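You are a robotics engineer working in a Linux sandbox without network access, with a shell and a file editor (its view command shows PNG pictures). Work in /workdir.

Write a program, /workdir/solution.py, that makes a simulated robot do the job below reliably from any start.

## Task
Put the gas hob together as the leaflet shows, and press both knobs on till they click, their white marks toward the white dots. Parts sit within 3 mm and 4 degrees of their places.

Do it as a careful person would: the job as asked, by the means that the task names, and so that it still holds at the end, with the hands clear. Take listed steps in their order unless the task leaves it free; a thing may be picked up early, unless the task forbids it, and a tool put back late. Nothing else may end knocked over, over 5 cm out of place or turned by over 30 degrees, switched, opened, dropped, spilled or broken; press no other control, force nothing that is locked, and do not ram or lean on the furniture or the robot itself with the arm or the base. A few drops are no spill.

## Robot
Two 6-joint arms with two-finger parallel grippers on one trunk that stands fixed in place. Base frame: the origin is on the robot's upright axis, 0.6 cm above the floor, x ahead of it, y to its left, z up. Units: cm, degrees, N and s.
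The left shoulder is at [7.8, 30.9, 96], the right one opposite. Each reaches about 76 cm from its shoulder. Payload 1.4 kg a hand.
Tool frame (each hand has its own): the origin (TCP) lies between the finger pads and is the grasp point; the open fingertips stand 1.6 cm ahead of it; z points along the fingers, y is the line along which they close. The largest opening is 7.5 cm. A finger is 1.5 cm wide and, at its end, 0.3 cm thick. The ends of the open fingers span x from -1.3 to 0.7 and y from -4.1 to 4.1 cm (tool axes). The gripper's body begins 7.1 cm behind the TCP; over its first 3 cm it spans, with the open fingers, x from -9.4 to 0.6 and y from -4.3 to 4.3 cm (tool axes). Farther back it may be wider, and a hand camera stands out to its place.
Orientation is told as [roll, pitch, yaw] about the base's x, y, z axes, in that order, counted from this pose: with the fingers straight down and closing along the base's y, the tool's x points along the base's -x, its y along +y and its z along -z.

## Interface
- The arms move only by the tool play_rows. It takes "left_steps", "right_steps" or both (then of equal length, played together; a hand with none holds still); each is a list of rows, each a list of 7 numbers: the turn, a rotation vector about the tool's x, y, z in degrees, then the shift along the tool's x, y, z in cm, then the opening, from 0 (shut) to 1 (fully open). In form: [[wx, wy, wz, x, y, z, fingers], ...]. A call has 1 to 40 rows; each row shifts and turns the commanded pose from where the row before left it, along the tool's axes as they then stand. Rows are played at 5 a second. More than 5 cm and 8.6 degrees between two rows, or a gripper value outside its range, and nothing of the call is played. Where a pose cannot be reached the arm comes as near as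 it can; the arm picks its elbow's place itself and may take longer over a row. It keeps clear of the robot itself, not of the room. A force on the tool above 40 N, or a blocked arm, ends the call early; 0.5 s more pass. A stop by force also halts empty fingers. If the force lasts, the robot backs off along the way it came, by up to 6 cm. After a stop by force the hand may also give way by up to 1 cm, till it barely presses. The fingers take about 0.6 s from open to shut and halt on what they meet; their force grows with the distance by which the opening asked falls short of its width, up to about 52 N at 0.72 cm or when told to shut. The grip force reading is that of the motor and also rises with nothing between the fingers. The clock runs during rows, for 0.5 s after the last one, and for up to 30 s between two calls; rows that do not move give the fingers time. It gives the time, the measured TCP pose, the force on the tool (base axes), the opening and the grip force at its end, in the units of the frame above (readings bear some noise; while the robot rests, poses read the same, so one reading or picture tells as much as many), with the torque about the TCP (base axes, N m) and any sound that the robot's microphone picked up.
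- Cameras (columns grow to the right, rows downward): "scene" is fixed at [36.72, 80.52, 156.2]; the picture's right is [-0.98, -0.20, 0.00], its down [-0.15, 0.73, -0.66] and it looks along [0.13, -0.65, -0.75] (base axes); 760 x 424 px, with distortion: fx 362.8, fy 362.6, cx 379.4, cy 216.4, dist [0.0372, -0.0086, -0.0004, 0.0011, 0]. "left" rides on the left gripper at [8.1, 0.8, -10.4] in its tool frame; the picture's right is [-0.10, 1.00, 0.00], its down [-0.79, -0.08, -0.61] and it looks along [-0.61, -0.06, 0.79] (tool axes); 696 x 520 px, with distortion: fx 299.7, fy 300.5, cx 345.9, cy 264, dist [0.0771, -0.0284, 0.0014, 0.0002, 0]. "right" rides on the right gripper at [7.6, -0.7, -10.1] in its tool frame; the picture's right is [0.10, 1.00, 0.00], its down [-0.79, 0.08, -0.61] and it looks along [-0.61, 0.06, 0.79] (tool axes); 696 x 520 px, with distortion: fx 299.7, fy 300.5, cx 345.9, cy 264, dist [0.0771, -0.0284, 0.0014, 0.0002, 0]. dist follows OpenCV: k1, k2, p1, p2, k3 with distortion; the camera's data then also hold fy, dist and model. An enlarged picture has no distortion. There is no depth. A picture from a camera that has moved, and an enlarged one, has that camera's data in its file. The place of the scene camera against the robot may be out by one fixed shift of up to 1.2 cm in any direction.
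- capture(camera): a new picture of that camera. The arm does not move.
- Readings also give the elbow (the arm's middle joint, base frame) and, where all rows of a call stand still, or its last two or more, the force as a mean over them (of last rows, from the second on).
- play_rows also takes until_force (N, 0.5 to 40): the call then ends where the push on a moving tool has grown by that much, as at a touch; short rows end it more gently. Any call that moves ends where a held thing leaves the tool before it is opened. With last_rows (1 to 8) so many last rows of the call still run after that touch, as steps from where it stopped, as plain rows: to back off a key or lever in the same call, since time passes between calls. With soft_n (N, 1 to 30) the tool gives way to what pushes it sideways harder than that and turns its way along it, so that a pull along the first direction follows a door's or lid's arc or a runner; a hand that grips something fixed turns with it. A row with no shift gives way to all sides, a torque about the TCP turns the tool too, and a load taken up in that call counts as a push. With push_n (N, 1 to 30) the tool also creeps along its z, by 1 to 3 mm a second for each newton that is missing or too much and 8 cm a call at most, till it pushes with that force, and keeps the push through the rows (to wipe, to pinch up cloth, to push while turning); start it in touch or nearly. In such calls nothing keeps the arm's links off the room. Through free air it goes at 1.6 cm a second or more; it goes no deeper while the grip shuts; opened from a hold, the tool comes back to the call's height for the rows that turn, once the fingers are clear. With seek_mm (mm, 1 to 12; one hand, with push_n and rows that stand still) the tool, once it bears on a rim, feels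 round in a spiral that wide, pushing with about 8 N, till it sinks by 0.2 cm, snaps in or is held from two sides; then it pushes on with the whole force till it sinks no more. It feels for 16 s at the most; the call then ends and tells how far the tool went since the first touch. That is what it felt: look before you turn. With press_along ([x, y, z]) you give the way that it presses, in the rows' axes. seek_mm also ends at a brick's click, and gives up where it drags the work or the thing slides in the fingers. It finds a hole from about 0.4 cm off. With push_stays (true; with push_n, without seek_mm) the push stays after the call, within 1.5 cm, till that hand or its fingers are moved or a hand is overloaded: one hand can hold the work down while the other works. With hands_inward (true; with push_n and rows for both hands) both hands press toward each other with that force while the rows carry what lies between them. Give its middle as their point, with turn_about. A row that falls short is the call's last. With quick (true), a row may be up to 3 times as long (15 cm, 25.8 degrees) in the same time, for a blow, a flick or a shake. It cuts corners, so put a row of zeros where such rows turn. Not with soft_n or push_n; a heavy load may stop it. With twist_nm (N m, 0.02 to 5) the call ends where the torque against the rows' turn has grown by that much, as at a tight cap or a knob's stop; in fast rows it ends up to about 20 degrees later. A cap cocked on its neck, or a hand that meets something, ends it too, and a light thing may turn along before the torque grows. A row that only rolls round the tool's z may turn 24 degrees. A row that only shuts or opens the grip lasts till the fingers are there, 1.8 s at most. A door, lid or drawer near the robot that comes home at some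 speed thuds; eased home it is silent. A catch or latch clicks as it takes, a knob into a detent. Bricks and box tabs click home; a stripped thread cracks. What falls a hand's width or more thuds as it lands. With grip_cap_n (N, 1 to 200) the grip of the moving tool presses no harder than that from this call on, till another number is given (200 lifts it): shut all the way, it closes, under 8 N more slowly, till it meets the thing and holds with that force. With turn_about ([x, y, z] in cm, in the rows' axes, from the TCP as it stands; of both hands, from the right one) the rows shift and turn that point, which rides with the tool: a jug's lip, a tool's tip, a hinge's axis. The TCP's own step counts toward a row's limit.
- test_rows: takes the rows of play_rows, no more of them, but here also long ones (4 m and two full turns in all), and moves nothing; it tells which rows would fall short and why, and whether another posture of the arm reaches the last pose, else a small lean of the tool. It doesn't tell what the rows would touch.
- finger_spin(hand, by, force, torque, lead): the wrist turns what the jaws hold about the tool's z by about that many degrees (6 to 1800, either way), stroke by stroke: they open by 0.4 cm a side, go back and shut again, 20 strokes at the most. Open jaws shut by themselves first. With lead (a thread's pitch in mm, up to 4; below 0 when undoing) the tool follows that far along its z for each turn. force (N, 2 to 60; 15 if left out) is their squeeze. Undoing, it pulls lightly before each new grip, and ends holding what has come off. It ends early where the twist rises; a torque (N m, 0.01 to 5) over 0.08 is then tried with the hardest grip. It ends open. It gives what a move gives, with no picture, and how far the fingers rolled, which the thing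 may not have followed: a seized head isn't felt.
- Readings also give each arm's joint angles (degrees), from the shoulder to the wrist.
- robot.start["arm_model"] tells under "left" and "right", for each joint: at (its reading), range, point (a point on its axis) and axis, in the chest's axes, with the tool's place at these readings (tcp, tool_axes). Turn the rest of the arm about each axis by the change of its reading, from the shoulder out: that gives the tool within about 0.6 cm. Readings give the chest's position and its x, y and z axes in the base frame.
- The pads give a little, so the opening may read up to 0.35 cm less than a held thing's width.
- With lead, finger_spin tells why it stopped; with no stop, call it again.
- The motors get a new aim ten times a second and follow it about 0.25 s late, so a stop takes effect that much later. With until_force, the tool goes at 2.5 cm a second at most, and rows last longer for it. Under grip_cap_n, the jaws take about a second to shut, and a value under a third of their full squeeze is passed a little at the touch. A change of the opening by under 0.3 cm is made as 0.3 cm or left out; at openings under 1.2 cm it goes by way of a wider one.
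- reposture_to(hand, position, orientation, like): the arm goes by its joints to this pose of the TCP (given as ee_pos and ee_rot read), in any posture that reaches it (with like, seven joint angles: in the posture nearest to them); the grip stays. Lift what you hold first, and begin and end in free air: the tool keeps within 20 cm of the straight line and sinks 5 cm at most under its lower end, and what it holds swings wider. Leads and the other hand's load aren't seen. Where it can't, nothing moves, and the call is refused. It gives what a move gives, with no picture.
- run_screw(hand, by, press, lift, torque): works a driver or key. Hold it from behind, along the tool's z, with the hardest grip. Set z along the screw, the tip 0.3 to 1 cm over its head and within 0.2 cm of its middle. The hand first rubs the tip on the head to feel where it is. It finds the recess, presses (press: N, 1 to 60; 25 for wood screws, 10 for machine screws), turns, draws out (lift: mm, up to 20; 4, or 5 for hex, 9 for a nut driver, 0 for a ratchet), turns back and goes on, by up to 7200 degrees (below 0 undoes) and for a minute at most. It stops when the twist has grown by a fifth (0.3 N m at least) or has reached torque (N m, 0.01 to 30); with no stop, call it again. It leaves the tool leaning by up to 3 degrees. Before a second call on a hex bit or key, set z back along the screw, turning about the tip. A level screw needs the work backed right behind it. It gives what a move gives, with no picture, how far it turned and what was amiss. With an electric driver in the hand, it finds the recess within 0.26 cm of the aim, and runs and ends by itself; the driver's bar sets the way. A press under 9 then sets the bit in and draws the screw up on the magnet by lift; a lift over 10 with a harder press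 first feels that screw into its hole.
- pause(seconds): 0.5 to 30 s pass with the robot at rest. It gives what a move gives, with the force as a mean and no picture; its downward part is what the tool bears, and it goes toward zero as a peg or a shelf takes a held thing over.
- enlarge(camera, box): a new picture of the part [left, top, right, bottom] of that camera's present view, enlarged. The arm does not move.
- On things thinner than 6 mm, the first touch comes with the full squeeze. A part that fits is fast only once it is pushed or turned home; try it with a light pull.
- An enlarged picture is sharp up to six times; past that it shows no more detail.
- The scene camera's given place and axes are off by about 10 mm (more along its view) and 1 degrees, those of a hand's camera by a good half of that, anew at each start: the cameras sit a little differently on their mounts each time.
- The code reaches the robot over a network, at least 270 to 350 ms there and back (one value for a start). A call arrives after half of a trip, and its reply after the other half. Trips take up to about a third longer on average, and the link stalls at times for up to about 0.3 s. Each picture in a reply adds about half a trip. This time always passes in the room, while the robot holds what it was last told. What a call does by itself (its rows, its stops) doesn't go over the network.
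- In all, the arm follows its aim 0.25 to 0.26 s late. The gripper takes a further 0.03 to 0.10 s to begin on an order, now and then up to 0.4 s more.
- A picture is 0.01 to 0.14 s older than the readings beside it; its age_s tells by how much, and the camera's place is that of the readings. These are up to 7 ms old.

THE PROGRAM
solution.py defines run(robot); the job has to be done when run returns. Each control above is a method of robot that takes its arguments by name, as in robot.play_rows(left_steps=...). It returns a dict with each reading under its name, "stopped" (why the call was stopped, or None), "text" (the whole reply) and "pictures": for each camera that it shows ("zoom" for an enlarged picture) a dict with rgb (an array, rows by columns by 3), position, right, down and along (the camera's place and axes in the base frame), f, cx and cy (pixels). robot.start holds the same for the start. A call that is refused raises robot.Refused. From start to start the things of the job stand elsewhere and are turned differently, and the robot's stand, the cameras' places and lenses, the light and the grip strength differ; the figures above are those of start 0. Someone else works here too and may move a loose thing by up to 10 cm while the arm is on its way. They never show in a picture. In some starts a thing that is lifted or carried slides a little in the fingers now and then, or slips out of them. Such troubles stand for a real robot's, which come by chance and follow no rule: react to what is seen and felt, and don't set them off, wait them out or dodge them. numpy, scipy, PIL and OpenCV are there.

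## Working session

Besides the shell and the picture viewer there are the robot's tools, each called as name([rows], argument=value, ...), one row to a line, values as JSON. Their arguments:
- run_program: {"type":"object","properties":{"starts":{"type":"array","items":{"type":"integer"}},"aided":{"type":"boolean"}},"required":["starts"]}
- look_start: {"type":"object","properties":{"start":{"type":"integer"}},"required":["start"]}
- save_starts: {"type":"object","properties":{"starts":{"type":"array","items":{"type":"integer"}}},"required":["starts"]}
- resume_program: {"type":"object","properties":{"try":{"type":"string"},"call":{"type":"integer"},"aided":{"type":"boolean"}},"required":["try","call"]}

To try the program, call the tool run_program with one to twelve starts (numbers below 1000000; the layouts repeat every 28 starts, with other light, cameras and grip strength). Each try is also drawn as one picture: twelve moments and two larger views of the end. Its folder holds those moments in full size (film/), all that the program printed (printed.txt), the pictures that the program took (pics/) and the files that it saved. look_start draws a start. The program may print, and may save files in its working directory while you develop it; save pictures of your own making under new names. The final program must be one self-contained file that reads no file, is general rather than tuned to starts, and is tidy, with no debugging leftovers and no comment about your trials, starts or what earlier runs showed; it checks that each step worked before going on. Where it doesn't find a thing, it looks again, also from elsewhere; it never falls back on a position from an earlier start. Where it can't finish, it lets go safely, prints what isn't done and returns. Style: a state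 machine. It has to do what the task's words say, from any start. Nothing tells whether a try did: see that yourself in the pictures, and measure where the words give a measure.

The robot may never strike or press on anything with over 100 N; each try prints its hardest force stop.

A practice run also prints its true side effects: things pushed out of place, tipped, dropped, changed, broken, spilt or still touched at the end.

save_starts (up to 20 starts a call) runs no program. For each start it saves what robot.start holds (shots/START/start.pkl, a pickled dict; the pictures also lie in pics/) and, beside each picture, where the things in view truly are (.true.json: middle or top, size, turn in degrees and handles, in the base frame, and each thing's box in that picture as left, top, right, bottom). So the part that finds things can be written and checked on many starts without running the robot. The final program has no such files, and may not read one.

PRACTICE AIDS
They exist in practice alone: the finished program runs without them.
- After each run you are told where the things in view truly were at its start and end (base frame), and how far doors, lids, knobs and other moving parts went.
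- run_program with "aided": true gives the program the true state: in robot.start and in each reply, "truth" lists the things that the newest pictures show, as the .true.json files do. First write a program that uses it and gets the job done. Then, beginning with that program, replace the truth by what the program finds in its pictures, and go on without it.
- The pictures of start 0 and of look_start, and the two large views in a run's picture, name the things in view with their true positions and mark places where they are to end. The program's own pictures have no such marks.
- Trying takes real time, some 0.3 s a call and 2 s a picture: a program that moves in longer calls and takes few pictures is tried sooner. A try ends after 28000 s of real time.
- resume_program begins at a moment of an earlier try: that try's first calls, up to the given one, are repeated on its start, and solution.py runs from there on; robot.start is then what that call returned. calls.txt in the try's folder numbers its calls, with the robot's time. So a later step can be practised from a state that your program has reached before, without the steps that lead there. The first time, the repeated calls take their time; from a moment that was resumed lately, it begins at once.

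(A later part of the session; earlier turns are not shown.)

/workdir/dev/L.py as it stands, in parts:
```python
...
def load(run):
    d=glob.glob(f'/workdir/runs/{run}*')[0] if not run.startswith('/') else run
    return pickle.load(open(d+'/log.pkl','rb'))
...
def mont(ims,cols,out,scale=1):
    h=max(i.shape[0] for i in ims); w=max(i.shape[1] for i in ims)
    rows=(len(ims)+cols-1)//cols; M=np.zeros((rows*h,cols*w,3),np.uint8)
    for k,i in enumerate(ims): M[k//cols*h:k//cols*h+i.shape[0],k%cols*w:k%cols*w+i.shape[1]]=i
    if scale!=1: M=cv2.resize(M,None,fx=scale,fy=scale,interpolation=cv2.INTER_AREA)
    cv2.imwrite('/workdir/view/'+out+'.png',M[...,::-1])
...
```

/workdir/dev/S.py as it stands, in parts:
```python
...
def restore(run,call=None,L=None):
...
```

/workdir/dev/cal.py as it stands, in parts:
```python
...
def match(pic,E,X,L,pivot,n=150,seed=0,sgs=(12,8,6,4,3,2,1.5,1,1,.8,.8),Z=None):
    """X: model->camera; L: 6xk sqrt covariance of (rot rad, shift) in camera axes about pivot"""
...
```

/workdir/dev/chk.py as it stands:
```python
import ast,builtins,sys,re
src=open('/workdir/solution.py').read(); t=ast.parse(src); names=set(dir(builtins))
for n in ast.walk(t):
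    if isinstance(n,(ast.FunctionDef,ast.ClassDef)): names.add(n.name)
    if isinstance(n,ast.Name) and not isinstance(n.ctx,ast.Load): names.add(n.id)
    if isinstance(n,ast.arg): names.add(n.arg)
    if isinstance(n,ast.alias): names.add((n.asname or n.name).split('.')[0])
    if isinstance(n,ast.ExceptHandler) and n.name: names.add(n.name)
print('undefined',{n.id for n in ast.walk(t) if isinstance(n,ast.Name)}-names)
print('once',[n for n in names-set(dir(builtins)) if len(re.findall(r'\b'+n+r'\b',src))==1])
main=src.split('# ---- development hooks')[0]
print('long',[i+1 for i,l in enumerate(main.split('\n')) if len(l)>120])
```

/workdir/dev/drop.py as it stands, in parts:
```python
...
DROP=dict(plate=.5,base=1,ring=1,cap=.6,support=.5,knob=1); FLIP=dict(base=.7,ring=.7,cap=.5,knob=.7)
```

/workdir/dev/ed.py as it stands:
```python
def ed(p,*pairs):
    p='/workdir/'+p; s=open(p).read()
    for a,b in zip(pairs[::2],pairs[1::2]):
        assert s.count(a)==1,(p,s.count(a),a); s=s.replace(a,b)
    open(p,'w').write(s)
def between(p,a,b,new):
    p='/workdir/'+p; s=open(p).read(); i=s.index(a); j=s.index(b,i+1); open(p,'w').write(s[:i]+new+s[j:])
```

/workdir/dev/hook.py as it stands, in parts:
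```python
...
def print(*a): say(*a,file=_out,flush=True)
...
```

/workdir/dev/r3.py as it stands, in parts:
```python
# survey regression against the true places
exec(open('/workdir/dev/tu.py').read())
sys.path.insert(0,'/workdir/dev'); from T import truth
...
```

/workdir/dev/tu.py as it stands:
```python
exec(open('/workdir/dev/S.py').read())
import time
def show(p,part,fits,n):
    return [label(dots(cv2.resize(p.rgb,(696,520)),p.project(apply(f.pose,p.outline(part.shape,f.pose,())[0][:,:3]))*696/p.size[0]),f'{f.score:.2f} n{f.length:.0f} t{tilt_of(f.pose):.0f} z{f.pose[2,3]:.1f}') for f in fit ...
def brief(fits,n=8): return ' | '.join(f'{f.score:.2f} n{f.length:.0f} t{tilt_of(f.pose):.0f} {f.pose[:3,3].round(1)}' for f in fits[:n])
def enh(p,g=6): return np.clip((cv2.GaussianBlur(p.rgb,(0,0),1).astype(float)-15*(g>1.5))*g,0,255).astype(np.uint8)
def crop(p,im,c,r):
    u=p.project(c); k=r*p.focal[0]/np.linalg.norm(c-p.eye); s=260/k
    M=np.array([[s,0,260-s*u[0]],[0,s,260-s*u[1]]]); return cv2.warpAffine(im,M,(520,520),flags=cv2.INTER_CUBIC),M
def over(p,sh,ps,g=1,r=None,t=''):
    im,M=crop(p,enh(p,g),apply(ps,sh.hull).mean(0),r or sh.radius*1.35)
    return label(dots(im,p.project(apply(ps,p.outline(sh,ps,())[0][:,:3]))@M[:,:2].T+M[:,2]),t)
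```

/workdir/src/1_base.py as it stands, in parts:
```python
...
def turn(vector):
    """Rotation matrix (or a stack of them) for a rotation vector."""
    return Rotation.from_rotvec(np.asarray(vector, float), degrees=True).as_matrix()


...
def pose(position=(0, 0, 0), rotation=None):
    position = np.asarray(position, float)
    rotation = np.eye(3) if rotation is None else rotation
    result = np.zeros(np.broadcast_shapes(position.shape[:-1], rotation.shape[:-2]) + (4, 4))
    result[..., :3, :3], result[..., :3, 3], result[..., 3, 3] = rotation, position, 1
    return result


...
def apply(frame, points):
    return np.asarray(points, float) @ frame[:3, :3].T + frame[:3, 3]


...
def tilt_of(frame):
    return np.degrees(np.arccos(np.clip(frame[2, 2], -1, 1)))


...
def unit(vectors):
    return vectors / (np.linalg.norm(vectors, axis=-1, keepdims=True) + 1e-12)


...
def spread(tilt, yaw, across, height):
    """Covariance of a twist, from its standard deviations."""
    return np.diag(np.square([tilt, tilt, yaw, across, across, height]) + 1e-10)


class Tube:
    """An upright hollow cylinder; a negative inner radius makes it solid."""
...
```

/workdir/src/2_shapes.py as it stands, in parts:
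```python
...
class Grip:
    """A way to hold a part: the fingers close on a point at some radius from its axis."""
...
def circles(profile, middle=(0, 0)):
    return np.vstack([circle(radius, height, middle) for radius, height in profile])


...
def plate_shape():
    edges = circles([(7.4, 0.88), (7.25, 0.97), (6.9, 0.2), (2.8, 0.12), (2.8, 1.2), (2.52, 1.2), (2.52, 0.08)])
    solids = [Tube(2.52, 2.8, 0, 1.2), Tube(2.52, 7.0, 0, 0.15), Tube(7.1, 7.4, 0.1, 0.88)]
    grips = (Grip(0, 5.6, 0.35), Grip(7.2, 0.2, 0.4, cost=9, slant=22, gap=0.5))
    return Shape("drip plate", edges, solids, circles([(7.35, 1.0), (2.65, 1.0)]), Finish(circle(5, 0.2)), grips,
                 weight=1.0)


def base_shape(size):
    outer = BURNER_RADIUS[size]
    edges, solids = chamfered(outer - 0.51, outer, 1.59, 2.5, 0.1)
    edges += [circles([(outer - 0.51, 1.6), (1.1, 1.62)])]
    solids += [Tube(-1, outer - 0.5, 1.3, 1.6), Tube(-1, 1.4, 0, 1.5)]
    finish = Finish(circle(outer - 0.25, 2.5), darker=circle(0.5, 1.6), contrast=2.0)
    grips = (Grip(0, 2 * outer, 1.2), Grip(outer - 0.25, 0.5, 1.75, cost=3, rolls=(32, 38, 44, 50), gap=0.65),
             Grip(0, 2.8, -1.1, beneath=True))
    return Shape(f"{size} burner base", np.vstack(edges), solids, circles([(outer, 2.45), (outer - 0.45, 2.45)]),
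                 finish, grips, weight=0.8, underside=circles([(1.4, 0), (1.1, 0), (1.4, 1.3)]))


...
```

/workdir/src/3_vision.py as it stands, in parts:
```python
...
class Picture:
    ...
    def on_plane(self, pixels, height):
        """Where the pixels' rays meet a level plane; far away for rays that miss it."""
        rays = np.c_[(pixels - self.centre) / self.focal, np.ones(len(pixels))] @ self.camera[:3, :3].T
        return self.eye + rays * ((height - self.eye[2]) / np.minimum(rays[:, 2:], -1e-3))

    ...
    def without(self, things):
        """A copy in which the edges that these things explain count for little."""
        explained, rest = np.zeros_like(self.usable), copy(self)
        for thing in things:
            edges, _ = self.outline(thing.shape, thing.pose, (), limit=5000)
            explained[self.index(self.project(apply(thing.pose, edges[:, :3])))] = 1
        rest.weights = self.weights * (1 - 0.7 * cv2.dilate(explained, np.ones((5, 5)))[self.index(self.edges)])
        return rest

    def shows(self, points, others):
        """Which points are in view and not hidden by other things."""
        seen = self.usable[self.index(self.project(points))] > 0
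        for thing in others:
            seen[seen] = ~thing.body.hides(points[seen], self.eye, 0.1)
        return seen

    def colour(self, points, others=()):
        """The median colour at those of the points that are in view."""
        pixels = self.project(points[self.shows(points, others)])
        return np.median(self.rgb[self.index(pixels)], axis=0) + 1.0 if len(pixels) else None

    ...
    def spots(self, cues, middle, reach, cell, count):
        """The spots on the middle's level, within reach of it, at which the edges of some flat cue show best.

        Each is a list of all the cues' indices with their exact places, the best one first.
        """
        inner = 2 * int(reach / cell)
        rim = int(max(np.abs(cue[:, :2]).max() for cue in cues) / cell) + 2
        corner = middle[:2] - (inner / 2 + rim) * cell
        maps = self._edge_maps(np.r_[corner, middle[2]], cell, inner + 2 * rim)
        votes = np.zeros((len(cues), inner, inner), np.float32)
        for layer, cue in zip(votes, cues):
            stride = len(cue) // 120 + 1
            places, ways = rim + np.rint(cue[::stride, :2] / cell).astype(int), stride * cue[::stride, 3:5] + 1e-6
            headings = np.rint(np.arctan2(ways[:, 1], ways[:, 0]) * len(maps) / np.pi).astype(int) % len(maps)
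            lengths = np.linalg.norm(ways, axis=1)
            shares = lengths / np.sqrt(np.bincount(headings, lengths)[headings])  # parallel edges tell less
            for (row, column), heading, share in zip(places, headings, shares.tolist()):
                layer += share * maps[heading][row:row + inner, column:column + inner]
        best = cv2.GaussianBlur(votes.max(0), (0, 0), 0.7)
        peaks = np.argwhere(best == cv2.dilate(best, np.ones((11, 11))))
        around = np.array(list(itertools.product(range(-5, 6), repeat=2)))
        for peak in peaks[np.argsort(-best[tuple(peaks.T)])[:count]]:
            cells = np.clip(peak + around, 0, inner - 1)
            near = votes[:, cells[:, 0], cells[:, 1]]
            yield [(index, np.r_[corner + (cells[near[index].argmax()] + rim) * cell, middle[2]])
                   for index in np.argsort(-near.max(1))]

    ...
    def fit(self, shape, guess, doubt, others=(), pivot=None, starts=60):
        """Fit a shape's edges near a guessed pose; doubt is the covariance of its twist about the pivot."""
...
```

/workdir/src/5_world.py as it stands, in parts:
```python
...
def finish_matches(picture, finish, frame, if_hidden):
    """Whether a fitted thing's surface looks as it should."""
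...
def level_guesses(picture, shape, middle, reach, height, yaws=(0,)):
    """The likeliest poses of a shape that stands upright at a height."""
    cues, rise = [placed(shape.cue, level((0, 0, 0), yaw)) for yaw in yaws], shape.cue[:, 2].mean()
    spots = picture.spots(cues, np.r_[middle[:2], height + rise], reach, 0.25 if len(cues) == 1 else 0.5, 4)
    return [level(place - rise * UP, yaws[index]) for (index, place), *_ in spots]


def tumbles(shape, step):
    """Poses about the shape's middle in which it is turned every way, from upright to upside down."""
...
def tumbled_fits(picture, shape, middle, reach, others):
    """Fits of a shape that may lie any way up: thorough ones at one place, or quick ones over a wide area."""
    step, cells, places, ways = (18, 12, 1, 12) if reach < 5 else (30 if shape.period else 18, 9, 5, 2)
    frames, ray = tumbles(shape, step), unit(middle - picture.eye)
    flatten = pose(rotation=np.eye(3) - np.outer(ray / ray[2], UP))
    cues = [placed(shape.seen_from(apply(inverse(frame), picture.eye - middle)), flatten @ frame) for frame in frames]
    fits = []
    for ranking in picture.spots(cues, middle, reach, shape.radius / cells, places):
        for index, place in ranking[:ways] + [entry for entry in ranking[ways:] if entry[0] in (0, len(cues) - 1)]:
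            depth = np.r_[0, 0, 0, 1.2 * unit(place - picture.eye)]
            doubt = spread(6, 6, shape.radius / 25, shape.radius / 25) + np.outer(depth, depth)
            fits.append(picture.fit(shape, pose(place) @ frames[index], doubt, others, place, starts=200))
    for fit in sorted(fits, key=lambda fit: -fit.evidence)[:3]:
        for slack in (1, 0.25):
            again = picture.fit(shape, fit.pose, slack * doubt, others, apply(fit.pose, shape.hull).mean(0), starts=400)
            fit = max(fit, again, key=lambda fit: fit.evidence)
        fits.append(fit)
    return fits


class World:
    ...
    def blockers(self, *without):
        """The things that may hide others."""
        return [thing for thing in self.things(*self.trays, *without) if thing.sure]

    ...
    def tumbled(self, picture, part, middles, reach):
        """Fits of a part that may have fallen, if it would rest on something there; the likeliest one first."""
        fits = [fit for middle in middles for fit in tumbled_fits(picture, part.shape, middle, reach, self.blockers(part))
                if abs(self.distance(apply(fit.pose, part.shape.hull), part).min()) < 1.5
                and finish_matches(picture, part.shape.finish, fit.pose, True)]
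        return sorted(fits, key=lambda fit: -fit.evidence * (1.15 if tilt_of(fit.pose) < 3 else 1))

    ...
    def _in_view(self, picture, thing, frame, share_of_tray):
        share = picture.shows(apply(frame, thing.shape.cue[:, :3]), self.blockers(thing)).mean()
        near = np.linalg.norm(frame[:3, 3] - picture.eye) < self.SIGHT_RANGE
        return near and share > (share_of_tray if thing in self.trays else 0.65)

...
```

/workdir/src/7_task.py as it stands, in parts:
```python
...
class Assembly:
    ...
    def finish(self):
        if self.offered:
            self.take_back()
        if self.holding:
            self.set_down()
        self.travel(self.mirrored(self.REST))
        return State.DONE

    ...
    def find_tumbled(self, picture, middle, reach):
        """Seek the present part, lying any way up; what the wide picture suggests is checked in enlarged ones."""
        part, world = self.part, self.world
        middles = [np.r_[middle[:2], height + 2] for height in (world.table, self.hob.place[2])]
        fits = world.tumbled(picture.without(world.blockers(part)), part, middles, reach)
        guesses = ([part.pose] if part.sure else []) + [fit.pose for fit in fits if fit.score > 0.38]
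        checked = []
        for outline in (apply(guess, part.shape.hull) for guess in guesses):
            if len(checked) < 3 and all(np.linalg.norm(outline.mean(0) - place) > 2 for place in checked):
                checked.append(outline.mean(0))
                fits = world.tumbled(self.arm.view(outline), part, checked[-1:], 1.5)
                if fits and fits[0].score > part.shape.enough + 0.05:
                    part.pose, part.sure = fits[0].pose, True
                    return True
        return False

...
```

View /workdir/view/a.png

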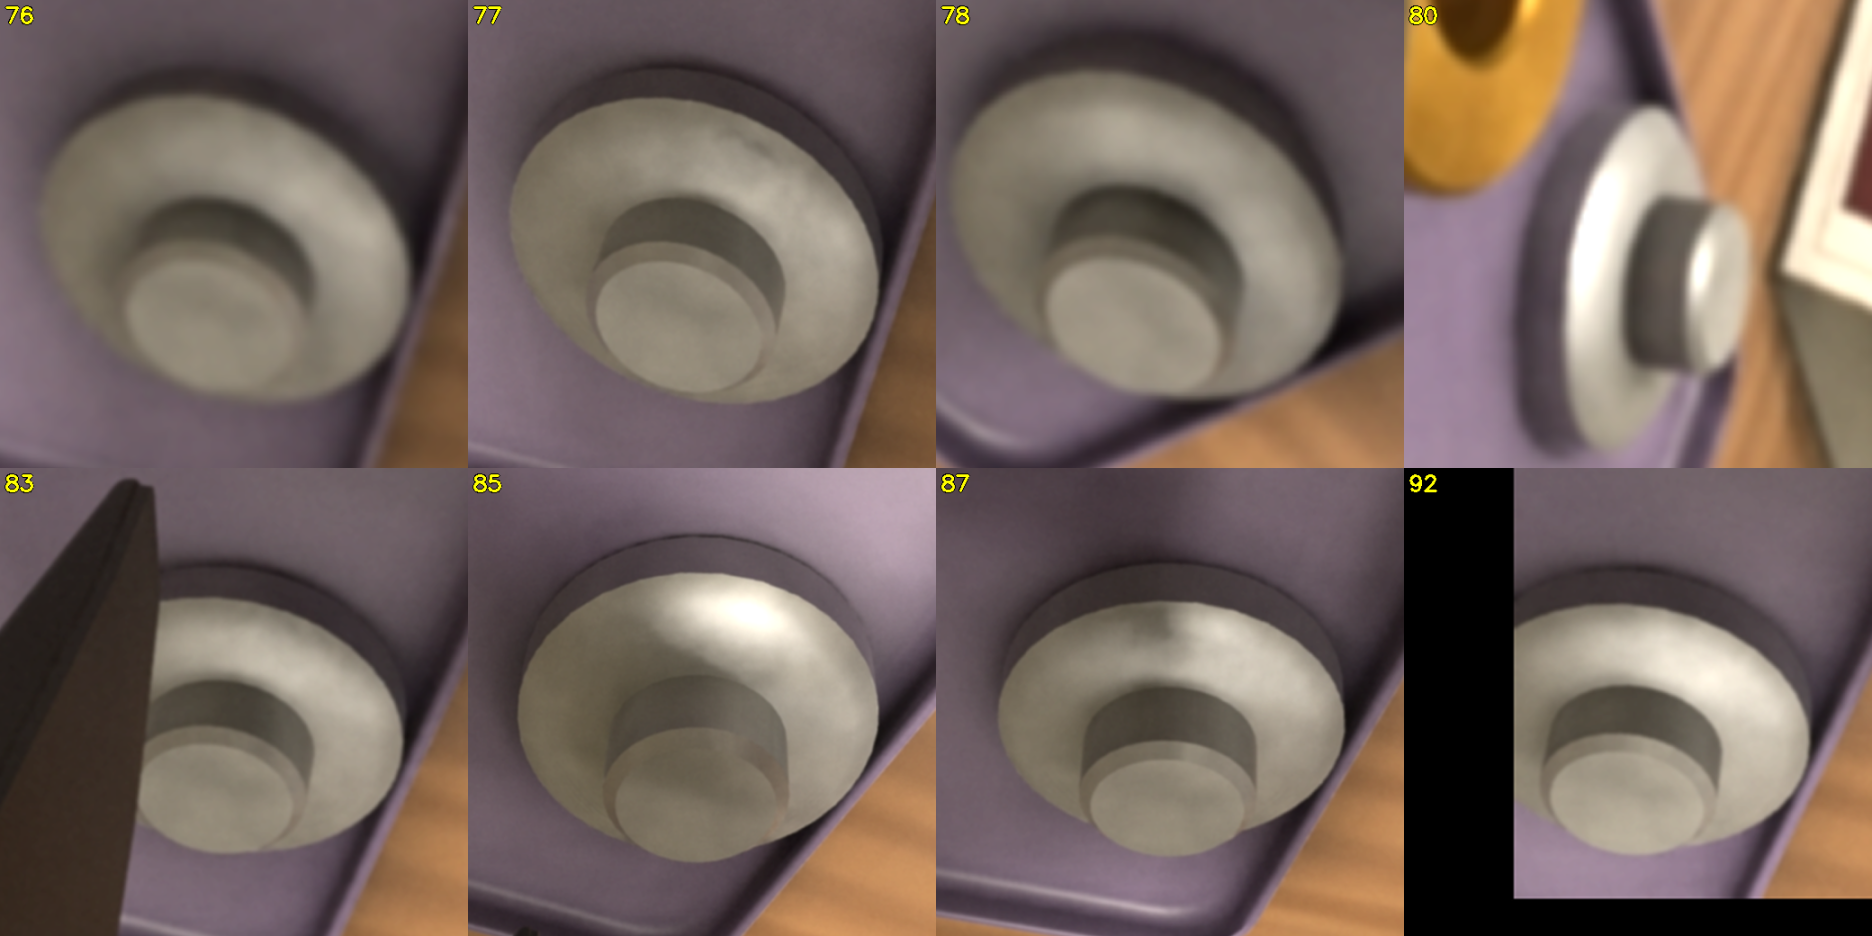

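```bash
cd /workdir && cat >> dev/tu.py <<'E'
def tune(p,mk,x,g,others=()):
    x=np.array(x,float); g=p.fit(mk(*x),g,spread(3,3,0.4,0.4),others,starts=400).pose
    for it in range(3):
        for i in range(len(x)):
            c=[]
            for d in np.arange(-0.1,0.101,0.02):
                y=x.copy(); y[i]+=d; r=p.fit(mk(*y),g,spread(2,2,0.2,0.2),others,starts=20); c.append((r.evidence,d,r))
            _,d,r=max(c,key=lambda z:z[0]); x[i]+=d; g=r.pose
    print(x,round(r.score,2),round(tilt_of(g),1),g[:3,3]); return mk(*x),g
def lasts(L,a=0):
    return {f['no']:f for f in L['log'][a:] if f['name']!='hob'}
E
cat > /tmp/a.py <<'E'
exec(open('/workdir/dev/tu.py').read())
L=load('025_start10'); ims=[]; last=lasts(L,354); b=base_shape('small')
def mk(r0,z0,r1,z1,r2,z2):
    return replace(b,solids=b.solids[:2]+[Tube(-1,2.4,1.55,1.65),Tube(-1,r0,z0,1.6),Tube(-1,min(r1,r2),z1,1.6)],underside=circles([(r0,z0),(r1,z1),(r2,z2)]))
for no in (77,85,87):
    f=last[no]; p=pic(L,no,f['camera'],f['usable'])
    sh,g=tune(p,mk,[1.2,0,1.4,0.2,1.4,1.3],pose((60,-25.07,76.6),turn((180,0,0)))); ims.append(over(p,sh,g,1.5))
mont(ims,4,'a',0.9)
print([(k,round(f['score'],2),round(tilt_of(f['pose']))) for k,f in enumerate(L['log']) if f['no']==77])
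E
python3 /tmp/a.py
```

```text
[ 1.24 -0.02  1.44  0.2   1.44  1.32] 0.67 179.7 [ 60.59 -25.09  76.66]
[ 1.24 -0.04  1.44  0.16  1.44  1.26] 0.54 179.6 [ 60.37 -25.02  76.93]
[ 1.24 -0.02  1.46  0.16  1.44  1.3 ] 0.69 179.7 [ 60.59 -24.95  76.78]
[(410, np.float64(0.24), 40), (411, np.float64(0.22), 37), (412, np.float64(0.23), 58), (413, np.float64(0.24), 25), (414, np.float64(0.24), 61), (415, np.float64(0.48), 180), (416, np.float64(0.22), 57), (417, np.float64(0.24), 15), (418, np.float64(0.22), 54), (419, np.float64(0.23), 31), (420, np.float64(0.24), 16), (421, np.float64(0.22), 25), (422, np.float64(0.3), 2), (423, np.float64(0.48), 180), (424, np.float64(0.48), 180), (425, np.float64(0.37), 0), (426, np.float64(0.37), 0), (427, np.float64(0.25), 16), (428, np.float64(0.24), 16)]
```

```bash
cd /workdir && cat > /tmp/e.py <<'E'
exec(open('dev/ed.py').read())
ed('src/2_shapes.py','solids += [Tube(-1, outer - 0.5, 1.3, 1.6), Tube(-1, 1.4, 0, 1.5)]','solids += [Tube(-1, outer - 0.4, 1.48, 1.6), Tube(-1, 1.44, 0.18, 1.6), Tube(-1, 1.24, 0, 1.6)]',
'Grip(0, 2.8, -1.1','Grip(0, 2.9, -1.1','[(1.4, 0), (1.1, 0), (1.4, 1.3)]','[(1.24, -0.02), (1.44, 0.18), (1.44, 1.3)]')
between('src/3_vision.py','            stride = len(cue) // 120','        best = cv2.Gauss','''            places = rim + np.rint(cue[:, :2] / cell).astype(int)
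            headings = np.rint(np.arctan2(cue[:, 4], cue[:, 3]) * len(maps) / np.pi).astype(int) % len(maps)
            distinct = np.sort(np.unique(places // 2 @ (10000, 10) + headings, return_index=True)[1])
            stride = len(distinct) // 120 + 1
            places, headings = places[distinct[::stride]], headings[distinct[::stride]]
            shares = np.sqrt(stride / np.bincount(headings)[headings])  # parallel edges tell less
            for (row, column), heading, share in zip(places, headings, shares.tolist()):
                layer += share * maps[heading][row:row + inner, column:column + inner]
''')
ed('src/3_vision.py','''        rest.weights = self.weights * (1 - 0.7 * cv2.dilate(explained, np.ones((5, 5)))[self.index(self.edges)])
''','''        explained = cv2.dilate(explained, np.ones((5, 5)), iterations=round(self.focal[0] / 300))
        rest.weights = self.weights * (1 - 0.7 * explained[self.index(self.edges)])
''')
ed('src/5_world.py','''    frames, ray = tumbles(shape, step), unit(middle - picture.eye)
''','''    frames, ray = tumbles(shape, step), unit(middle - picture.eye)
    if not shape.period:  # seen edge-on, a round part looks like any straight lines
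        frames = frames[np.abs(frames[:, :3, 2] @ ray) > 0.3]
''','''        for index, place in ranking[:ways] + [entry for entry in ranking[ways:] if entry[0] in (0, len(cues) - 1)]:
''','''        flat = [[entry for entry in ranking if way * frames[entry[0], 2, 2] > 0.999][:1] for way in (1, -1)]
        for index, place in ranking[:ways] + flat[0] + flat[1]:
''','''        fits.append(fit)
    return fits
''','''        fits.append(fit)
    return [fit for fit in fits if shape.period or abs(fit.pose[:3, 2] @ unit(fit.pose[:3, 3] - picture.eye)) > 0.25]
''','''        fits = [fit for middle in middles for fit in tumbled_fits(picture, part.shape, middle, reach, self.blockers(part))
''','''        others = self.blockers(part)
        picture = picture.without(others)
        fits = [fit for middle in middles for fit in tumbled_fits(picture, part.shape, middle, reach, others)
''')
ed('src/7_task.py','picture.without(world.blockers(part))','picture')
E
python3 /tmp/e.py; cat > dev/r4.py <<'E'
exec(open('/workdir/dev/tu.py').read())
CASES=[('023_start120',79,(64.1,-15.5,77),(30,32)),('023_start133',431,(52.9,-20.9,75.6),(128,129,130,131,133)),('025_start10',237,(60.5,-25,75),(76,77,78,79,82,84,85,86,87))]
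exec(open('/workdir/dev/cases.py').read())
for run,call,c,nos in CASES[int(sys.argv[1]):int(sys.argv[2])]:
    L=load(run); s=restore(run,call,L); w=s.world; part=s.part; part.sure=False; print(run,part.shape.name,part.place); last=lasts(L); c=np.array(c)
    for no in nos:
        f=last[no]; p=pic(L,no,f['camera'],f['usable']); t=time.time()
        if p.focal[0]<330: fits=w.tumbled(p,part,[np.r_[part.place[:2],h+2] for h in (w.table,w.hob.place[2])],20)
        else: fits=w.tumbled(p,part,[c if p.shows(c[None],())[0] else apply(f['pose'],part.shape.hull).mean(0)],1.5)
        u=[]
        for x in fits:
            if all(np.linalg.norm((x.pose-y.pose)[:3,2:]*[10,1])>1.5 for y in u): u.append(x)
        print('  ',no,f'{time.time()-t:.0f}s',brief(u,3),flush=True)
E
echo > dev/cases.py
export OMP_NUM_THREADS=1 OPENBLAS_NUM_THREADS=1; (python3 dev/r2.py 1 > /tmp/o1 2>&1 &  (python3 dev/r4.py 0 9; python3 dev/r3.py 023 025) > /tmp/o2 2>&1; wait); cat /tmp/o1 /tmp/o2
```

```text
Still running in the background as job /tmp/bash_jobs.1000/4d4384f82cd4 (pid 7867).
```

```bash
cat /tmp/o1 /tmp/o2
```

```text
1 {'base': '5/6', 'ring': '9/9', 'cap': '6/6', 'support': '10/10', 'knob': '47/48', 'plate': '9/9'} 7.0s 24:0.69>0.38 27:0.81>0.30
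023_start120 drip plate [59.34 -5.91 83.8 ]
   30 10s 0.62 n1513 t11 [ 64.1 -15.5  76.4] | 0.40 n565 t169 [ 65.4 -15.5  76.8] | 0.38 n409 t169 [75.3 -6.7 77.5]
   32 10s 0.64 n1435 t11 [ 64.1 -15.6  76.6] | 0.59 n608 t173 [ 65.3 -16.1  76.9] | 0.38 n755 t174 [ 59.5 -14.6  82.6]
023_start133 small burner cap [ 49.77 -17.15  83.49]
   128 3s 0.74 n337 t177 [ 52.7 -20.7  76.9] | 0.56 n328 t167 [ 52.5 -20.8  77.4] | 0.43 n192 t170 [51.8 -0.8 83.6]
   129 4s 0.76 n383 t176 [ 52.7 -20.7  77. ] | 0.36 n217 t143 [ 40.9 -12.   77.6] | 0.24 n296 t177 [ 40.8 -12.6  78.2]
   130 3s 0.74 n301 t177 [ 52.7 -20.8  77.1] | 0.74 n198 t4 [ 52.5 -20.7  75.6] | 0.55 n238 t162 [52.   0.1 83.6]
   131 4s 0.70 n909 t180 [ 53.2 -21.   76.4] | 0.69 n623 t8 [ 52.9 -20.9  74.9] | 0.64 n596 t2 [ 52.9 -20.9  74.9]
   133 4s 0.58 n1507 t180 [ 52.8 -21.   76.4] | 0.60 n966 t0 [ 52.8 -21.1  74.5] | 0.44 n1030 t10 [ 52.8 -20.9  74.6]
025_start10 small burner base [ 57.58 -19.66  73.73]
   76 7s 0.78 n664 t179 [ 60.5 -25.1  76.7]
   77 6s 0.81 n2043 t180 [ 60.6 -25.1  76.6]
   78 8s 0.73 n818 t180 [ 60.6 -24.9  76.6]
   79 6s 0.35 n2594 t118 [ 50.8 -19.6  77.3] | 0.10 n3285 t176 [ 50.6 -22.2  78.5]
   82 5s 0.82 n366 t180 [ 60.4 -25.1  76.9] | 0.49 n404 t163 [ 59.8 -25.3  77.5] | 0.25 n350 t178 [ 58.1 -19.6  77.5]
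   84 11s 0.73 n895 t180 [ 60.4 -25.1  76.9] | 0.24 n467 t177 [ 68.4 -18.6  77.1] | 0.27 n1522 t46 [ 53.9 -22.4  74.6]
   85 6s 0.71 n2744 t180 [ 60.4 -25.   76.9]
   86 10s 0.74 n669 t180 [ 60.5 -25.   76.9] | 0.32 n1343 t102 [ 52.6 -19.2  77.4] | 0.27 n526 t144 [ 59.5 -20.8  78.2]
   87 6s 0.83 n2042 t180 [ 60.6 -24.9  76.8] | 0.40 n1878 t170 [ 61.2 -24.8  76. ]
023_start113 []
023_start117 []
023_start120 []
023_start123 []
023_start126 []
023_start128 []
023_start129 []
023_start132 ['MISSING drip plate']
023_start133 []
023_start135 []
025_start10 []
025_start18 []
025_start19 []
025_start2 []
025_start3 []
025_start6 []
```

```bash
cd /workdir && cat > /tmp/a.py <<'E'
exec(open('/workdir/dev/tu.py').read())
d='023_start132'; L=load(d); call=min(k for k in L['extra'] if k!='start'); s=restore(d,call,L); w=s.world; ims=[]
print([(t.shape.name,t.sure) for t in w.loose if 'plate' in t.shape.name])
for k in (52,130):
    f=L['log'][k]; p=pic(L,f['no'],f['camera'],f['usable']); sh=plate_shape()
    print(f['pose'][:3,3],p.colour(apply(f['pose'],sh.finish.patch[:,:3])),finish_matches(p,sh.finish,f['pose'],False),[g[:2,3] for g in level_guesses(p,sh,p.on_plane(p.size*[[0.5,0.35]],w.table)[0],30,w.table+0.2)])
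    t=[t for t in w.loose if 'plate' in t.shape.name and np.linalg.norm(t.place-f['pose'][:3,3])<2][0]
    print(p.shows(apply(f['pose'],sh.cue[:,:3]),w.blockers(t)).mean(),np.linalg.norm(f['pose'][:3,3]-p.eye))
    g=level_guesses(p,sh,p.on_plane(p.size*[[0.5,0.35]],w.table)[0],30,w.table+0.2)[0]
    print([round(p.fit(sh,g,spread(0.7,0,0.3,0.3),w.blockers(t),starts=n).score,2) for n in (30,60,120)])
E
python3 /tmp/a.py
```

```text
[('drip plate', True), ('drip plate', True)]
[72.75 41.71 75.71] [105.  97.  81.] True [array([72.81, 41.8 ]), array([64.56, 30.8 ]), array([63.06, 31.05]), array([73.06, 30.3 ])]
0.6591478696741855 33.35184494194594
[np.float64(0.72), np.float64(0.72), np.float64(0.72)]
[ 54.91 -43.3   75.79] [89. 78. 61.] True [array([ 55.17, -43.39]), array([ 59.67, -29.89]), array([ 80.17, -13.64]), array([ 57.92, -39.39])]
0.87468671679198 32.58327295086287
[np.float64(0.6), np.float64(0.6), np.float64(0.6)]
```

```bash
cd /workdir && sed -i 's/if thing in self.trays else 0.65)/if thing in self.trays else 0.6)/' src/5_world.py && dev/mk.sh dev/hook.py dev/drop.py && python3 dev/chk.py | head -1
```

```text
undefined set()
```

run_program(starts=[2,3,6,10,18,19])

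```text
start 2: the program ran to its end; ended at 2052 s after 909 calls; force stops 0; side effects: none; picture: runs/026_start2/film.png
truly, at the start (base frame, cm): gas hob middle [41.4, 2.1, 77.2], turned -91.0 degrees; drip plate middle [55.7, 45.0, 74.3], turned 87.0 degrees; large burner base middle [58.5, 31.8, 75.0], turned 87.0 degrees; large flame ring middle [48.6, 32.3, 74.6], turned 87.0 degrees; large burner cap middle [39.1, 32.7, 74.5], turned 87.0 degrees; pan support middle [36.8, 46.0, 76.7], turned -93.0 degrees; drip plate middle [57.5, -40.3, 74.3], turned 90.0 degrees; small burner base middle [64.3, -24.1, 75.0], turned -22.0 degrees; small flame ring middle [50.9, -27.3, 74.6], turned 90.0 degrees; small burner cap middle [41.4, -27.2, 74.5], turned 90.0 degrees; pan support middle [38.5, -40.4, 76.7], turned -90.0 degrees; gas knob middle [28.2, 30.8, 74.9], turned -12.0 degrees; gas knob middle [32.7, -25.1, 74.9], turned 37.0 degrees; cream burner tray middle [45.5, 41.3, 74.0], turned -93.0 degrees; purple burner tray middle [47.5, -36.1, 74.0], turned -90.0 degrees
truly, at the end (base frame, cm): gas hob middle [41.4, 2.1, 77.2], turned -91.0 degrees; drip plate middle [43.9, 13.0, 80.1], turned 37.0 degrees; large burner base middle [43.8, 12.9, 81.1], turned 18.0 degrees; large flame ring middle [43.9, 13.0, 82.6], turned -15.0 degrees; large burner cap middle [43.8, 12.9, 83.5], turned 41.0 degrees; pan support middle [43.9, 13.0, 82.5], turned 179.0 degrees; drip plate middle [43.4, -8.9, 80.1], turned 135.0 degrees; small burner base middle [43.3, -9.0, 81.1], turned -1.0 degrees; small flame ring middle [43.3, -9.1, 82.6], turned 120.0 degrees; small burner cap middle [43.3, -9.1, 83.5], turned 119.0 degrees; pan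 support middle [43.4, -8.9, 82.5], turned -1.0 degrees; gas knob middle [30.7, 6.8, 80.8], turned -91.0 degrees; gas knob middle [30.5, -2.2, 80.8], turned -91.0 degrees; cream burner tray middle [45.5, 41.3, 74.0], turned -93.0 degrees; purple burner tray middle [47.5, -36.1, 74.0], turned -90.0 degrees

start 3: the program ran to its end; ended at 1686 s after 808 calls; force stops 0; side effects: none; picture: runs/026_start3/film.png
truly, at the start (base frame, cm): gas hob middle [44.3, 5.9, 78.0], turned -104.0 degrees; drip plate middle [65.9, 45.4, 75.1], turned 75.0 degrees; large burner base middle [65.9, 31.9, 75.7], turned 75.0 degrees; large flame ring middle [56.3, 34.5, 75.3], turned 75.0 degrees; large burner cap middle [47.0, 36.7, 75.2], turned 75.0 degrees; pan support middle [47.5, 50.2, 77.5], turned -105.0 degrees; drip plate middle [46.9, -39.0, 75.1], turned 74.0 degrees; small burner base middle [56.8, -27.3, 75.7], turned 108.0 degrees; small flame ring middle [44.2, -24.7, 75.3], turned 74.0 degrees; small burner cap middle [38.2, -20.2, 75.2], turned 14.0 degrees; pan support middle [28.6, -33.8, 77.5], turned -106.0 degrees; gas knob middle [37.1, 40.2, 75.7], turned 176.0 degrees; gas knob middle [30.4, -17.8, 75.7], turned -99.0 degrees; purple burner tray middle [38.4, -32.2, 74.7], turned -106.0 degrees; cream burner tray middle [55.1, 43.9, 74.7], turned -105.0 degrees
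truly, at the end (base frame, cm): gas hob middle [44.3, 5.9, 78.0], turned -104.0 degrees; drip plate middle [49.2, 16.0, 80.9], turned 31.0 degrees; large burner base middle [49.2, 16.1, 81.8], turned 44.0 degrees; large flame ring middle [49.1, 16.3, 83.3], turned 47.0 degrees; large burner cap middle [49.1, 16.3, 84.2], turned 45.0 degrees; pan support middle [49.2, 16.2, 83.3], turned -105.0 degrees; drip plate middle [43.8, -5.4, 80.9], turned 133.0 degrees; small burner base middle [43.7, -5.3, 81.8], turned -135.0 degrees; small flame ring middle [43.7, -5.3, 83.3], turned 89.0 degrees; small burner cap middle [43.6, -5.3, 84.2], turned 19.0 degrees; pan support middle [43.8, -5.3, 83.3], turned -105.0 degrees; gas knob middle [34.9, 13.0, 81.5], turned -104.0 degrees; gas knob middle [32.7, 4.3, 81.5], turned -105.0 degrees; purple burner tray middle [38.4, -32.2, 74.7], turned -106.0 degrees; cream burner tray middle [55.1, 43.9, 74.7], turned -105.0 degrees

start 6: the program ran to its end; ended at 2119 s after 958 calls; force stops 0; side effects: none; picture: runs/026_start6/film.png
truly, at the start (base frame, cm): gas hob middle [42.6, 7.4, 78.2], turned -102.0 degrees; drip plate middle [67.7, 47.6, 75.3], turned 78.0 degrees; large burner base middle [68.5, 34.2, 76.0], turned 78.0 degrees; large flame ring middle [58.7, 36.2, 75.6], turned 78.0 degrees; large burner cap middle [49.3, 38.0, 75.5], turned 78.0 degrees; pan support middle [49.1, 51.5, 77.7], turned -102.0 degrees; drip plate middle [48.1, -37.6, 75.3], turned 77.0 degrees; small burner base middle [53.5, -24.5, 76.0], turned 160.0 degrees; small flame ring middle [44.6, -23.5, 75.6], turned 77.0 degrees; small burner cap middle [35.6, -19.1, 75.5], turned -112.0 degrees; pan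 support middle [29.6, -33.5, 77.7], turned -103.0 degrees; gas knob middle [41.3, 36.9, 75.9], turned -65.0 degrees; gas knob middle [27.1, -19.3, 75.9], turned -68.0 degrees; purple burner tray middle [39.3, -31.4, 75.0], turned -103.0 degrees; cream burner tray middle [57.1, 45.5, 75.0], turned -102.0 degrees
truly, at the end (base frame, cm): gas hob middle [42.6, 7.4, 78.2], turned -102.0 degrees; drip plate middle [47.0, 17.6, 81.1], turned 14.0 degrees; large burner base middle [47.0, 17.6, 82.1], turned 1.0 degrees; large flame ring middle [47.0, 17.6, 83.6], turned 156.0 degrees; large burner cap middle [47.0, 17.6, 84.5], turned 36.0 degrees; pan support middle [47.1, 17.6, 83.5], turned 168.0 degrees; drip plate middle [42.5, -3.9, 81.1], turned 126.0 degrees; small burner base middle [42.4, -3.9, 82.1], turned 135.0 degrees; small flame ring middle [42.4, -3.9, 83.6], turned 52.0 degrees; small burner cap middle [42.4, -3.9, 84.5], turned -141.0 degrees; pan support middle [42.6, -3.9, 83.5], turned -102.0 degrees; gas knob middle [33.0, 14.1, 81.7], turned -101.0 degrees; gas knob middle [31.1, 5.3, 81.7], turned -102.0 degrees; purple burner tray middle [39.3, -31.4, 75.0], turned -103.0 degrees; cream burner tray middle [57.1, 45.5, 75.0], turned -102.0 degrees

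start 10: the program ran to its end; ended at 2359 s after 1052 calls; force stops 0; side effects: none; picture: runs/026_start10/film.png
truly, at the start (base frame, cm): gas hob middle [46.2, 3.2, 77.2], turned -94.0 degrees; drip plate middle [61.2, 45.8, 74.3], turned 87.0 degrees; large burner base middle [64.1, 32.7, 74.9], turned 87.0 degrees; large flame ring middle [54.1, 33.2, 74.5], turned 87.0 degrees; large burner cap middle [44.6, 31.9, 74.4], turned -1.0 degrees; pan support middle [42.3, 46.8, 76.7], turned -93.0 degrees; drip plate middle [58.4, -42.4, 74.3], turned -95.0 degrees; small burner base middle [61.3, -24.6, 74.9], turned 177.0 degrees; small flame ring middle [51.2, -26.9, 74.5], turned 86.0 degrees; small burner cap middle [41.8, -26.1, 74.4], turned 86.0 degrees; pan support middle [37.9, -39.0, 76.7], turned -94.0 degrees; gas knob middle [33.5, 34.1, 74.9], turned -27.0 degrees; gas knob middle [35.7, -24.2, 74.9], turned -11.0 degrees; cream burner tray middle [51.1, 42.1, 73.9], turned -93.0 degrees; purple burner tray middle [47.2, -35.5, 73.9], turned -94.0 degrees
truly, at the end (base frame, cm): gas hob middle [46.2, 3.2, 77.2], turned -94.0 degrees; drip plate middle [49.1, 13.9, 80.1], turned 48.0 degrees; large burner base middle [49.1, 14.1, 81.0], turned 53.0 degrees; large flame ring middle [49.0, 14.0, 82.5], turned 16.0 degrees; large burner cap middle [49.1, 14.0, 83.4], turned -96.0 degrees; pan support middle [49.2, 13.8, 82.5], turned 176.0 degrees; drip plate middle [47.6, -8.0, 80.1], turned -60.0 degrees; small burner base middle [47.7, -7.9, 81.0], turned 98.0 degrees; small flame ring middle [47.6, -8.0, 82.5], turned 52.0 degrees; small burner cap middle [47.6, -8.0, 83.4], turned 98.0 degrees; pan support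 middle [47.8, -7.9, 82.5], turned -3.0 degrees; gas knob middle [35.8, 8.4, 80.7], turned -94.0 degrees; gas knob middle [35.2, -0.6, 80.7], turned -94.0 degrees; purple burner tray middle [47.2, -35.5, 73.9], turned -94.0 degrees; cream burner tray middle [51.1, 42.1, 73.9], turned -93.0 degrees

start 18: the program ran to its end; ended at 1852 s after 851 calls; force stops 0; side effects: none; picture: runs/026_start18/film.png
truly, at the start (base frame, cm): gas hob middle [43.0, 8.8, 78.7], turned -83.0 degrees; drip plate middle [53.5, 52.6, 75.8], turned 95.0 degrees; large burner base middle [58.2, 40.0, 76.5], turned 95.0 degrees; large flame ring middle [48.2, 39.1, 76.1], turned 95.0 degrees; large burner cap middle [38.8, 38.0, 76.0], turned 95.0 degrees; pan support middle [34.6, 50.9, 78.2], turned -85.0 degrees; drip plate middle [61.9, -33.7, 75.8], turned 94.0 degrees; small burner base middle [62.4, -19.0, 76.5], turned -140.0 degrees; small flame ring middle [54.4, -21.2, 76.1], turned 94.0 degrees; small burner cap middle [44.9, -21.8, 76.0], turned 94.0 degrees; pan support middle [41.2, -36.5, 78.2], turned -92.0 degrees; gas knob middle [30.3, 37.1, 76.4], turned -120.0 degrees; gas knob middle [34.7, -23.3, 76.4], turned -43.0 degrees; purple burner tray middle [51.5, -30.3, 75.5], turned -86.0 degrees; cream burner tray middle [44.0, 47.6, 75.5], turned -85.0 degrees
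truly, at the end (base frame, cm): gas hob middle [43.0, 8.8, 78.7], turned -83.0 degrees; drip plate middle [43.8, 19.9, 81.6], turned 97.0 degrees; large burner base middle [43.8, 20.0, 82.6], turned 75.0 degrees; large flame ring middle [43.7, 19.9, 84.1], turned 72.0 degrees; large burner cap middle [43.6, 19.9, 85.0], turned 42.0 degrees; pan support middle [43.9, 20.0, 84.0], turned -172.0 degrees; drip plate middle [46.6, -2.0, 81.6], turned 149.0 degrees; small burner base middle [46.6, -1.8, 82.6], turned -117.0 degrees; small flame ring middle [46.6, -1.8, 84.1], turned 116.0 degrees; small burner cap middle [46.6, -1.8, 85.0], turned 117.0 degrees; pan support middle [46.7, -1.9, 84.0], turned 7.0 degrees; gas knob middle [31.7, 11.9, 82.3], turned -82.0 degrees; gas knob middle [32.8, 3.0, 82.3], turned -83.0 degrees; cream burner tray middle [44.0, 47.6, 75.5], turned -85.0 degrees; purple burner tray middle [51.5, -30.3, 75.5], turned -86.0 degrees

start 19: the program ran to its end; ended at 1774 s after 858 calls; force stops 0; side effects: none; picture: runs/026_start19/film.png
truly, at the start (base frame, cm): gas hob middle [44.8, 1.5, 77.6], turned -91.0 degrees; drip plate middle [59.2, 44.3, 74.7], turned 89.0 degrees; large burner base middle [62.4, 31.2, 75.4], turned 89.0 degrees; large flame ring middle [52.4, 31.5, 75.0], turned 89.0 degrees; large burner cap middle [42.9, 31.5, 74.9], turned 89.0 degrees; pan support middle [40.2, 44.7, 77.1], turned -91.0 degrees; drip plate middle [55.1, -42.6, 74.7], turned 87.0 degrees; small burner base middle [59.3, -29.8, 75.4], turned 87.0 degrees; small flame ring middle [49.3, -29.3, 75.0], turned 87.0 degrees; small burner cap middle [39.4, -26.4, 74.9], turned 124.0 degrees; pan support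 middle [36.1, -41.6, 77.1], turned -93.0 degrees; gas knob middle [35.7, 30.0, 75.3], turned -94.0 degrees; gas knob middle [31.3, -28.0, 75.3], turned -58.0 degrees; cream burner tray middle [49.1, 40.3, 74.4], turned -91.0 degrees; purple burner tray middle [45.3, -37.9, 74.4], turned -93.0 degrees
truly, at the end (base frame, cm): gas hob middle [44.8, 1.5, 77.6], turned -91.0 degrees; drip plate middle [47.3, 12.5, 80.5], turned 56.0 degrees; large burner base middle [47.3, 12.5, 81.5], turned 52.0 degrees; large flame ring middle [47.2, 12.4, 83.0], turned 57.0 degrees; large burner cap middle [47.2, 12.4, 83.9], turned 41.0 degrees; pan support middle [47.4, 12.5, 82.9], turned 179.0 degrees; drip plate middle [46.8, -9.5, 80.5], turned 131.0 degrees; small burner base middle [46.7, -9.5, 81.5], turned 118.0 degrees; small flame ring middle [46.8, -9.7, 83.0], turned 117.0 degrees; small burner cap middle [46.8, -9.6, 83.9], turned 154.0 degrees; pan support middle [46.9, -9.5, 82.9], turned -1.0 degrees; gas knob middle [34.1, 6.3, 81.2], turned -91.0 degrees; gas knob middle [33.9, -2.7, 81.2], turned -92.0 degrees; purple burner tray middle [45.3, -37.9, 74.4], turned -93.0 degrees; cream burner tray middle [49.1, 40.3, 74.4], turned -91.0 degrees
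```

```bash
cd /workdir && cat > dev/t.py <<'E'
# one line per step that needed more than one try
import sys,glob,re
for d in sorted(glob.glob(f'/workdir/runs/{sys.argv[1]}*')):
    print('##',d.split('/')[-1]); o=''; first=None; busy=False
    for i,l in enumerate(open(d+'/log.txt'),1):
        if l.startswith('== locate') or l.startswith('== search'):
            if not o: o=f'{i} '+' '.join(l.split('(')[0].split()[3:]).replace('burner ','')+'/'+l.split('(')[1][0]+':'
            if 'search' in l: o+=' SEARCH'; busy=True
        if l.startswith('   grasp'):
            m=re.match(r'   grasp (\w)\w+ (\S+) \[(.*?)\] (\S+) (\w+) part \[(.*?)\] (\S+)',l); p=[round(float(x)) for x in m[6].split()]
            o+=f" {m[1]}{'w' if m[2]!='0' else ''}:{float(m[4]):.0f}{m[5][0]}@{p[0]},{p[1]},{p[2]}"+(f"t{float(m[7]):.0f}" if float(m[7])>3 else '')
        if l.startswith('DROP'): o+=' DROP'; busy=True
        elif 'FLIP' in l: o+=' FLIP'
        elif re.match('[A-Z]',l) and 'forced' not in l:
            t=re.sub(r'the (small |large )?(drip plate|burner base|flame ring|burner cap|pan support|knob) \(\w+ burner\)','it',l.strip()); o+=f' [{i} '+('SLIP' if 'left the tool' in t else t[:90])+']'; busy=True
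        if 'SEATED' in l:
            if busy: print(o)
            o=''; busy=False
    print(o,'real',re.findall(r'real(\d+)',open(d+'/log.txt').read())[-1])
E
python3 dev/t.py 026
```

```text
## 026_start10
197 drip plate/s: r:1C@59,-42,74 DROP r:0C@53,-26,76t5
357 drip plate/l: l:2C@61,46,74 DROP l:0C@55,30,78t19
541 large base/l: lw:5C@64,33,74 DROP lw:5C@64,32,74
703 small base/s: r:2C@62,-24,74 FLIP DROP r:2C@62,-33,74
869 small flame ring/s: r:0C@51,-26,74 [898 SLIP] r:1C@51,-26,74 DROP r:1C@50,-26,74 [1110 SLIP] r:1C@50,-26,74
1233 large flame ring/l: lw:3C@54,34,74 DROP lw:11O@52,35,76t180 rw:13C@44,0,102t92
1423 large cap/l: l:2C@44,32,74 DROP l:2C@45,32,74
1573 small cap/s: r:1C@42,-26,74 DROP r:1C@42,-26,74
1723 pan support/s: rw:1C@38,-39,74 [1766 INSPECT: it does not sit right] rw:1C@48,-8,80
1864 pan support/l: lw:1C@42,47,74 DROP lw:1C@42,47,74
2005 knob/l: l:2C@33,34,74 DROP l:2C@34,34,74
2159 knob/s: r:2C@36,-24,74 [2210 APPROACH: it has been moved] r:2C@41,-26,74 DROP r:2C@41,-24,74
 [2465 The hob is assembled.] real 2752
## 026_start18
213 drip plate/s: r:1C@61,-33,76 DROP r:1C@52,-15,80t21
398 drip plate/l: l:1C@53,53,76 DROP l:0C@51,48,77t11 [543 PICK: the fingers have caught more than it] l:1C@50,49,77t7
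662 large base/l: lw:3C@57,40,76 [687 APPROACH: it has been moved] lw:4C@56,46,76 DROP lw:3C@53,39,76t6
922 small base/s: r:2C@62,-18,76 [951 CARRY: the right arm stopped: stopped in row 34 (right hand): the arm was blocked; the com] r:1C@57,-29,76
1078 small flame ring/s: r:1C@54,-21,76 DROP r:1C@53,-21,76
1224 large flame ring/l: lw:3C@47,40,76 DROP lw:3C@46,38,76t8
1374 large cap/l: l:1C@38,38,76 DROP l:1C@37,38,76
1523 small cap/s: r:2C@44,-21,76 DROP r:2C@44,-21,76
1764 knob/l: l:2C@29,38,76 DROP l:1C@30,27,81
1918 knob/s: r:4C@34,-23,76 DROP r:4C@35,-21,76
 [2112 The hob is assembled.] real 2111
## 026_start19
250 drip plate/l: l:1C@59,44,75 [269 APPROACH: it has been moved] l:1C@57,43,75 DROP l:1C@55,40,76t8
490 large base/l: lw:4C@62,31,75 DROP lw:4C@61,30,74
639 small base/s: r:1C@59,-30,75 DROP r:0C@58,-28,75
787 small flame ring/s: r:0C@49,-29,74 DROP r:0C@49,-29,74
933 large flame ring/l: lw:3C@52,31,74 DROP lw:3C@51,29,75t10
1083 large cap/l: l:1C@43,31,74 [1111 SLIP] l:1C@43,31,75
1234 small cap/s: r:2C@39,-26,74 DROP r:9C@41,-21,75t48
1455 pan support/l: lw:0C@40,45,74 DROP lw:0C@40,38,75
1604 knob/l: l:1C@35,30,75 DROP l:2C@34,20,80
1753 knob/s: r:2C@31,-28,74 DROP r:3C@32,-26,74
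 [1905 The hob is assembled.] real 1983
## 026_start2
215 drip plate/s: r:1C@58,-39,74 DROP r:0C@53,-29,75t11
379 drip plate/l: l:0C@55,46,74 DROP l:0C@53,41,76t11
538 large base/l: lw:3C@58,33,74 DROP lw:4C@53,26,75t42
700 small base/s: r:3C@64,-23,74 [724 PICK: the fingers do not get to it] r:6C@64,-23,74 DROP r:2C@60,-20,74
954 small flame ring/s: r:0C@51,-26,74 DROP r:0C@49,-27,74
1101 large flame ring/l: lw:3C@48,33,74 DROP SEARCH lw:5C@46,26,77t60
1647 small cap/s: r:1C@41,-26,74 DROP r:1C@41,-26,74
1841 pan support/l: lw:1C@36,47,74 DROP lw:0C@38,39,74
1994 knob/l: l:4C@27,31,74 DROP l:4C@28,23,80
2145 knob/s: r:8S@33,-25,74 r:4C@33,-27,74 DROP r:5C@32,-25,74
 [2443 The hob is assembled.] real 2313
## 026_start3
242 drip plate/s: r:1C@46,-39,75 DROP r:1C@43,-21,79t22
462 large base/l: lw:6C@65,32,75 DROP lw:5C@65,31,75
626 small base/s: r:0C@55,-28,75 DROP r:2C@52,-23,76t44
794 small flame ring/s: r:0C@43,-25,75 DROP r:1C@42,-21,76t13
959 large flame ring/l: lw:3C@55,34,75 DROP lw:3C@54,32,76t8
1107 large cap/l: l:1C@46,37,75 DROP l:1C@46,37,75
1256 small cap/s: r:2C@37,-20,75 DROP r:2C@35,-23,75
1536 knob/l: l:6C@36,40,75 DROP l:1C@36,39,75
1739 knob/s: r:12C@29,-18,75 DROP r:4C@29,-18,75
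 [1890 The hob is assembled.] real 1945
## 026_start6
230 drip plate/l: l:9C@68,48,75 DROP l:6C@66,46,75
412 large base/l: lw:9C@68,35,75 FLIP DROP lw:6C@62,49,75
567 small base/s: r:0C@54,-24,75 DROP r:2C@50,-18,76t30
725 small flame ring/s: r:1C@45,-23,75 DROP r:1C@44,-21,75
881 large flame ring/l: lw:4C@59,37,75 DROP lw:12O@55,36,77t168 rw:14C@44,0,102t90
1087 large cap/l: l:1C@49,39,75 DROP l:1C@48,38,75
1236 small cap/s: r:2C@36,-18,75 DROP r:2C@38,-11,81t6
1389 pan support/s: rw:1C@30,-33,75 DROP rw:1C@29,-33,75
1550 pan support/l: lw:1C@49,52,75 DROP lw:1C@49,46,75
1709 knob/l: l:1C@41,37,75 DROP l:1C@42,37,76t17
1902 knob/s: r:4C@27,-19,75 DROP l:4C@29,-6,81
 [2060 The hob is assembled.] real 2503
```

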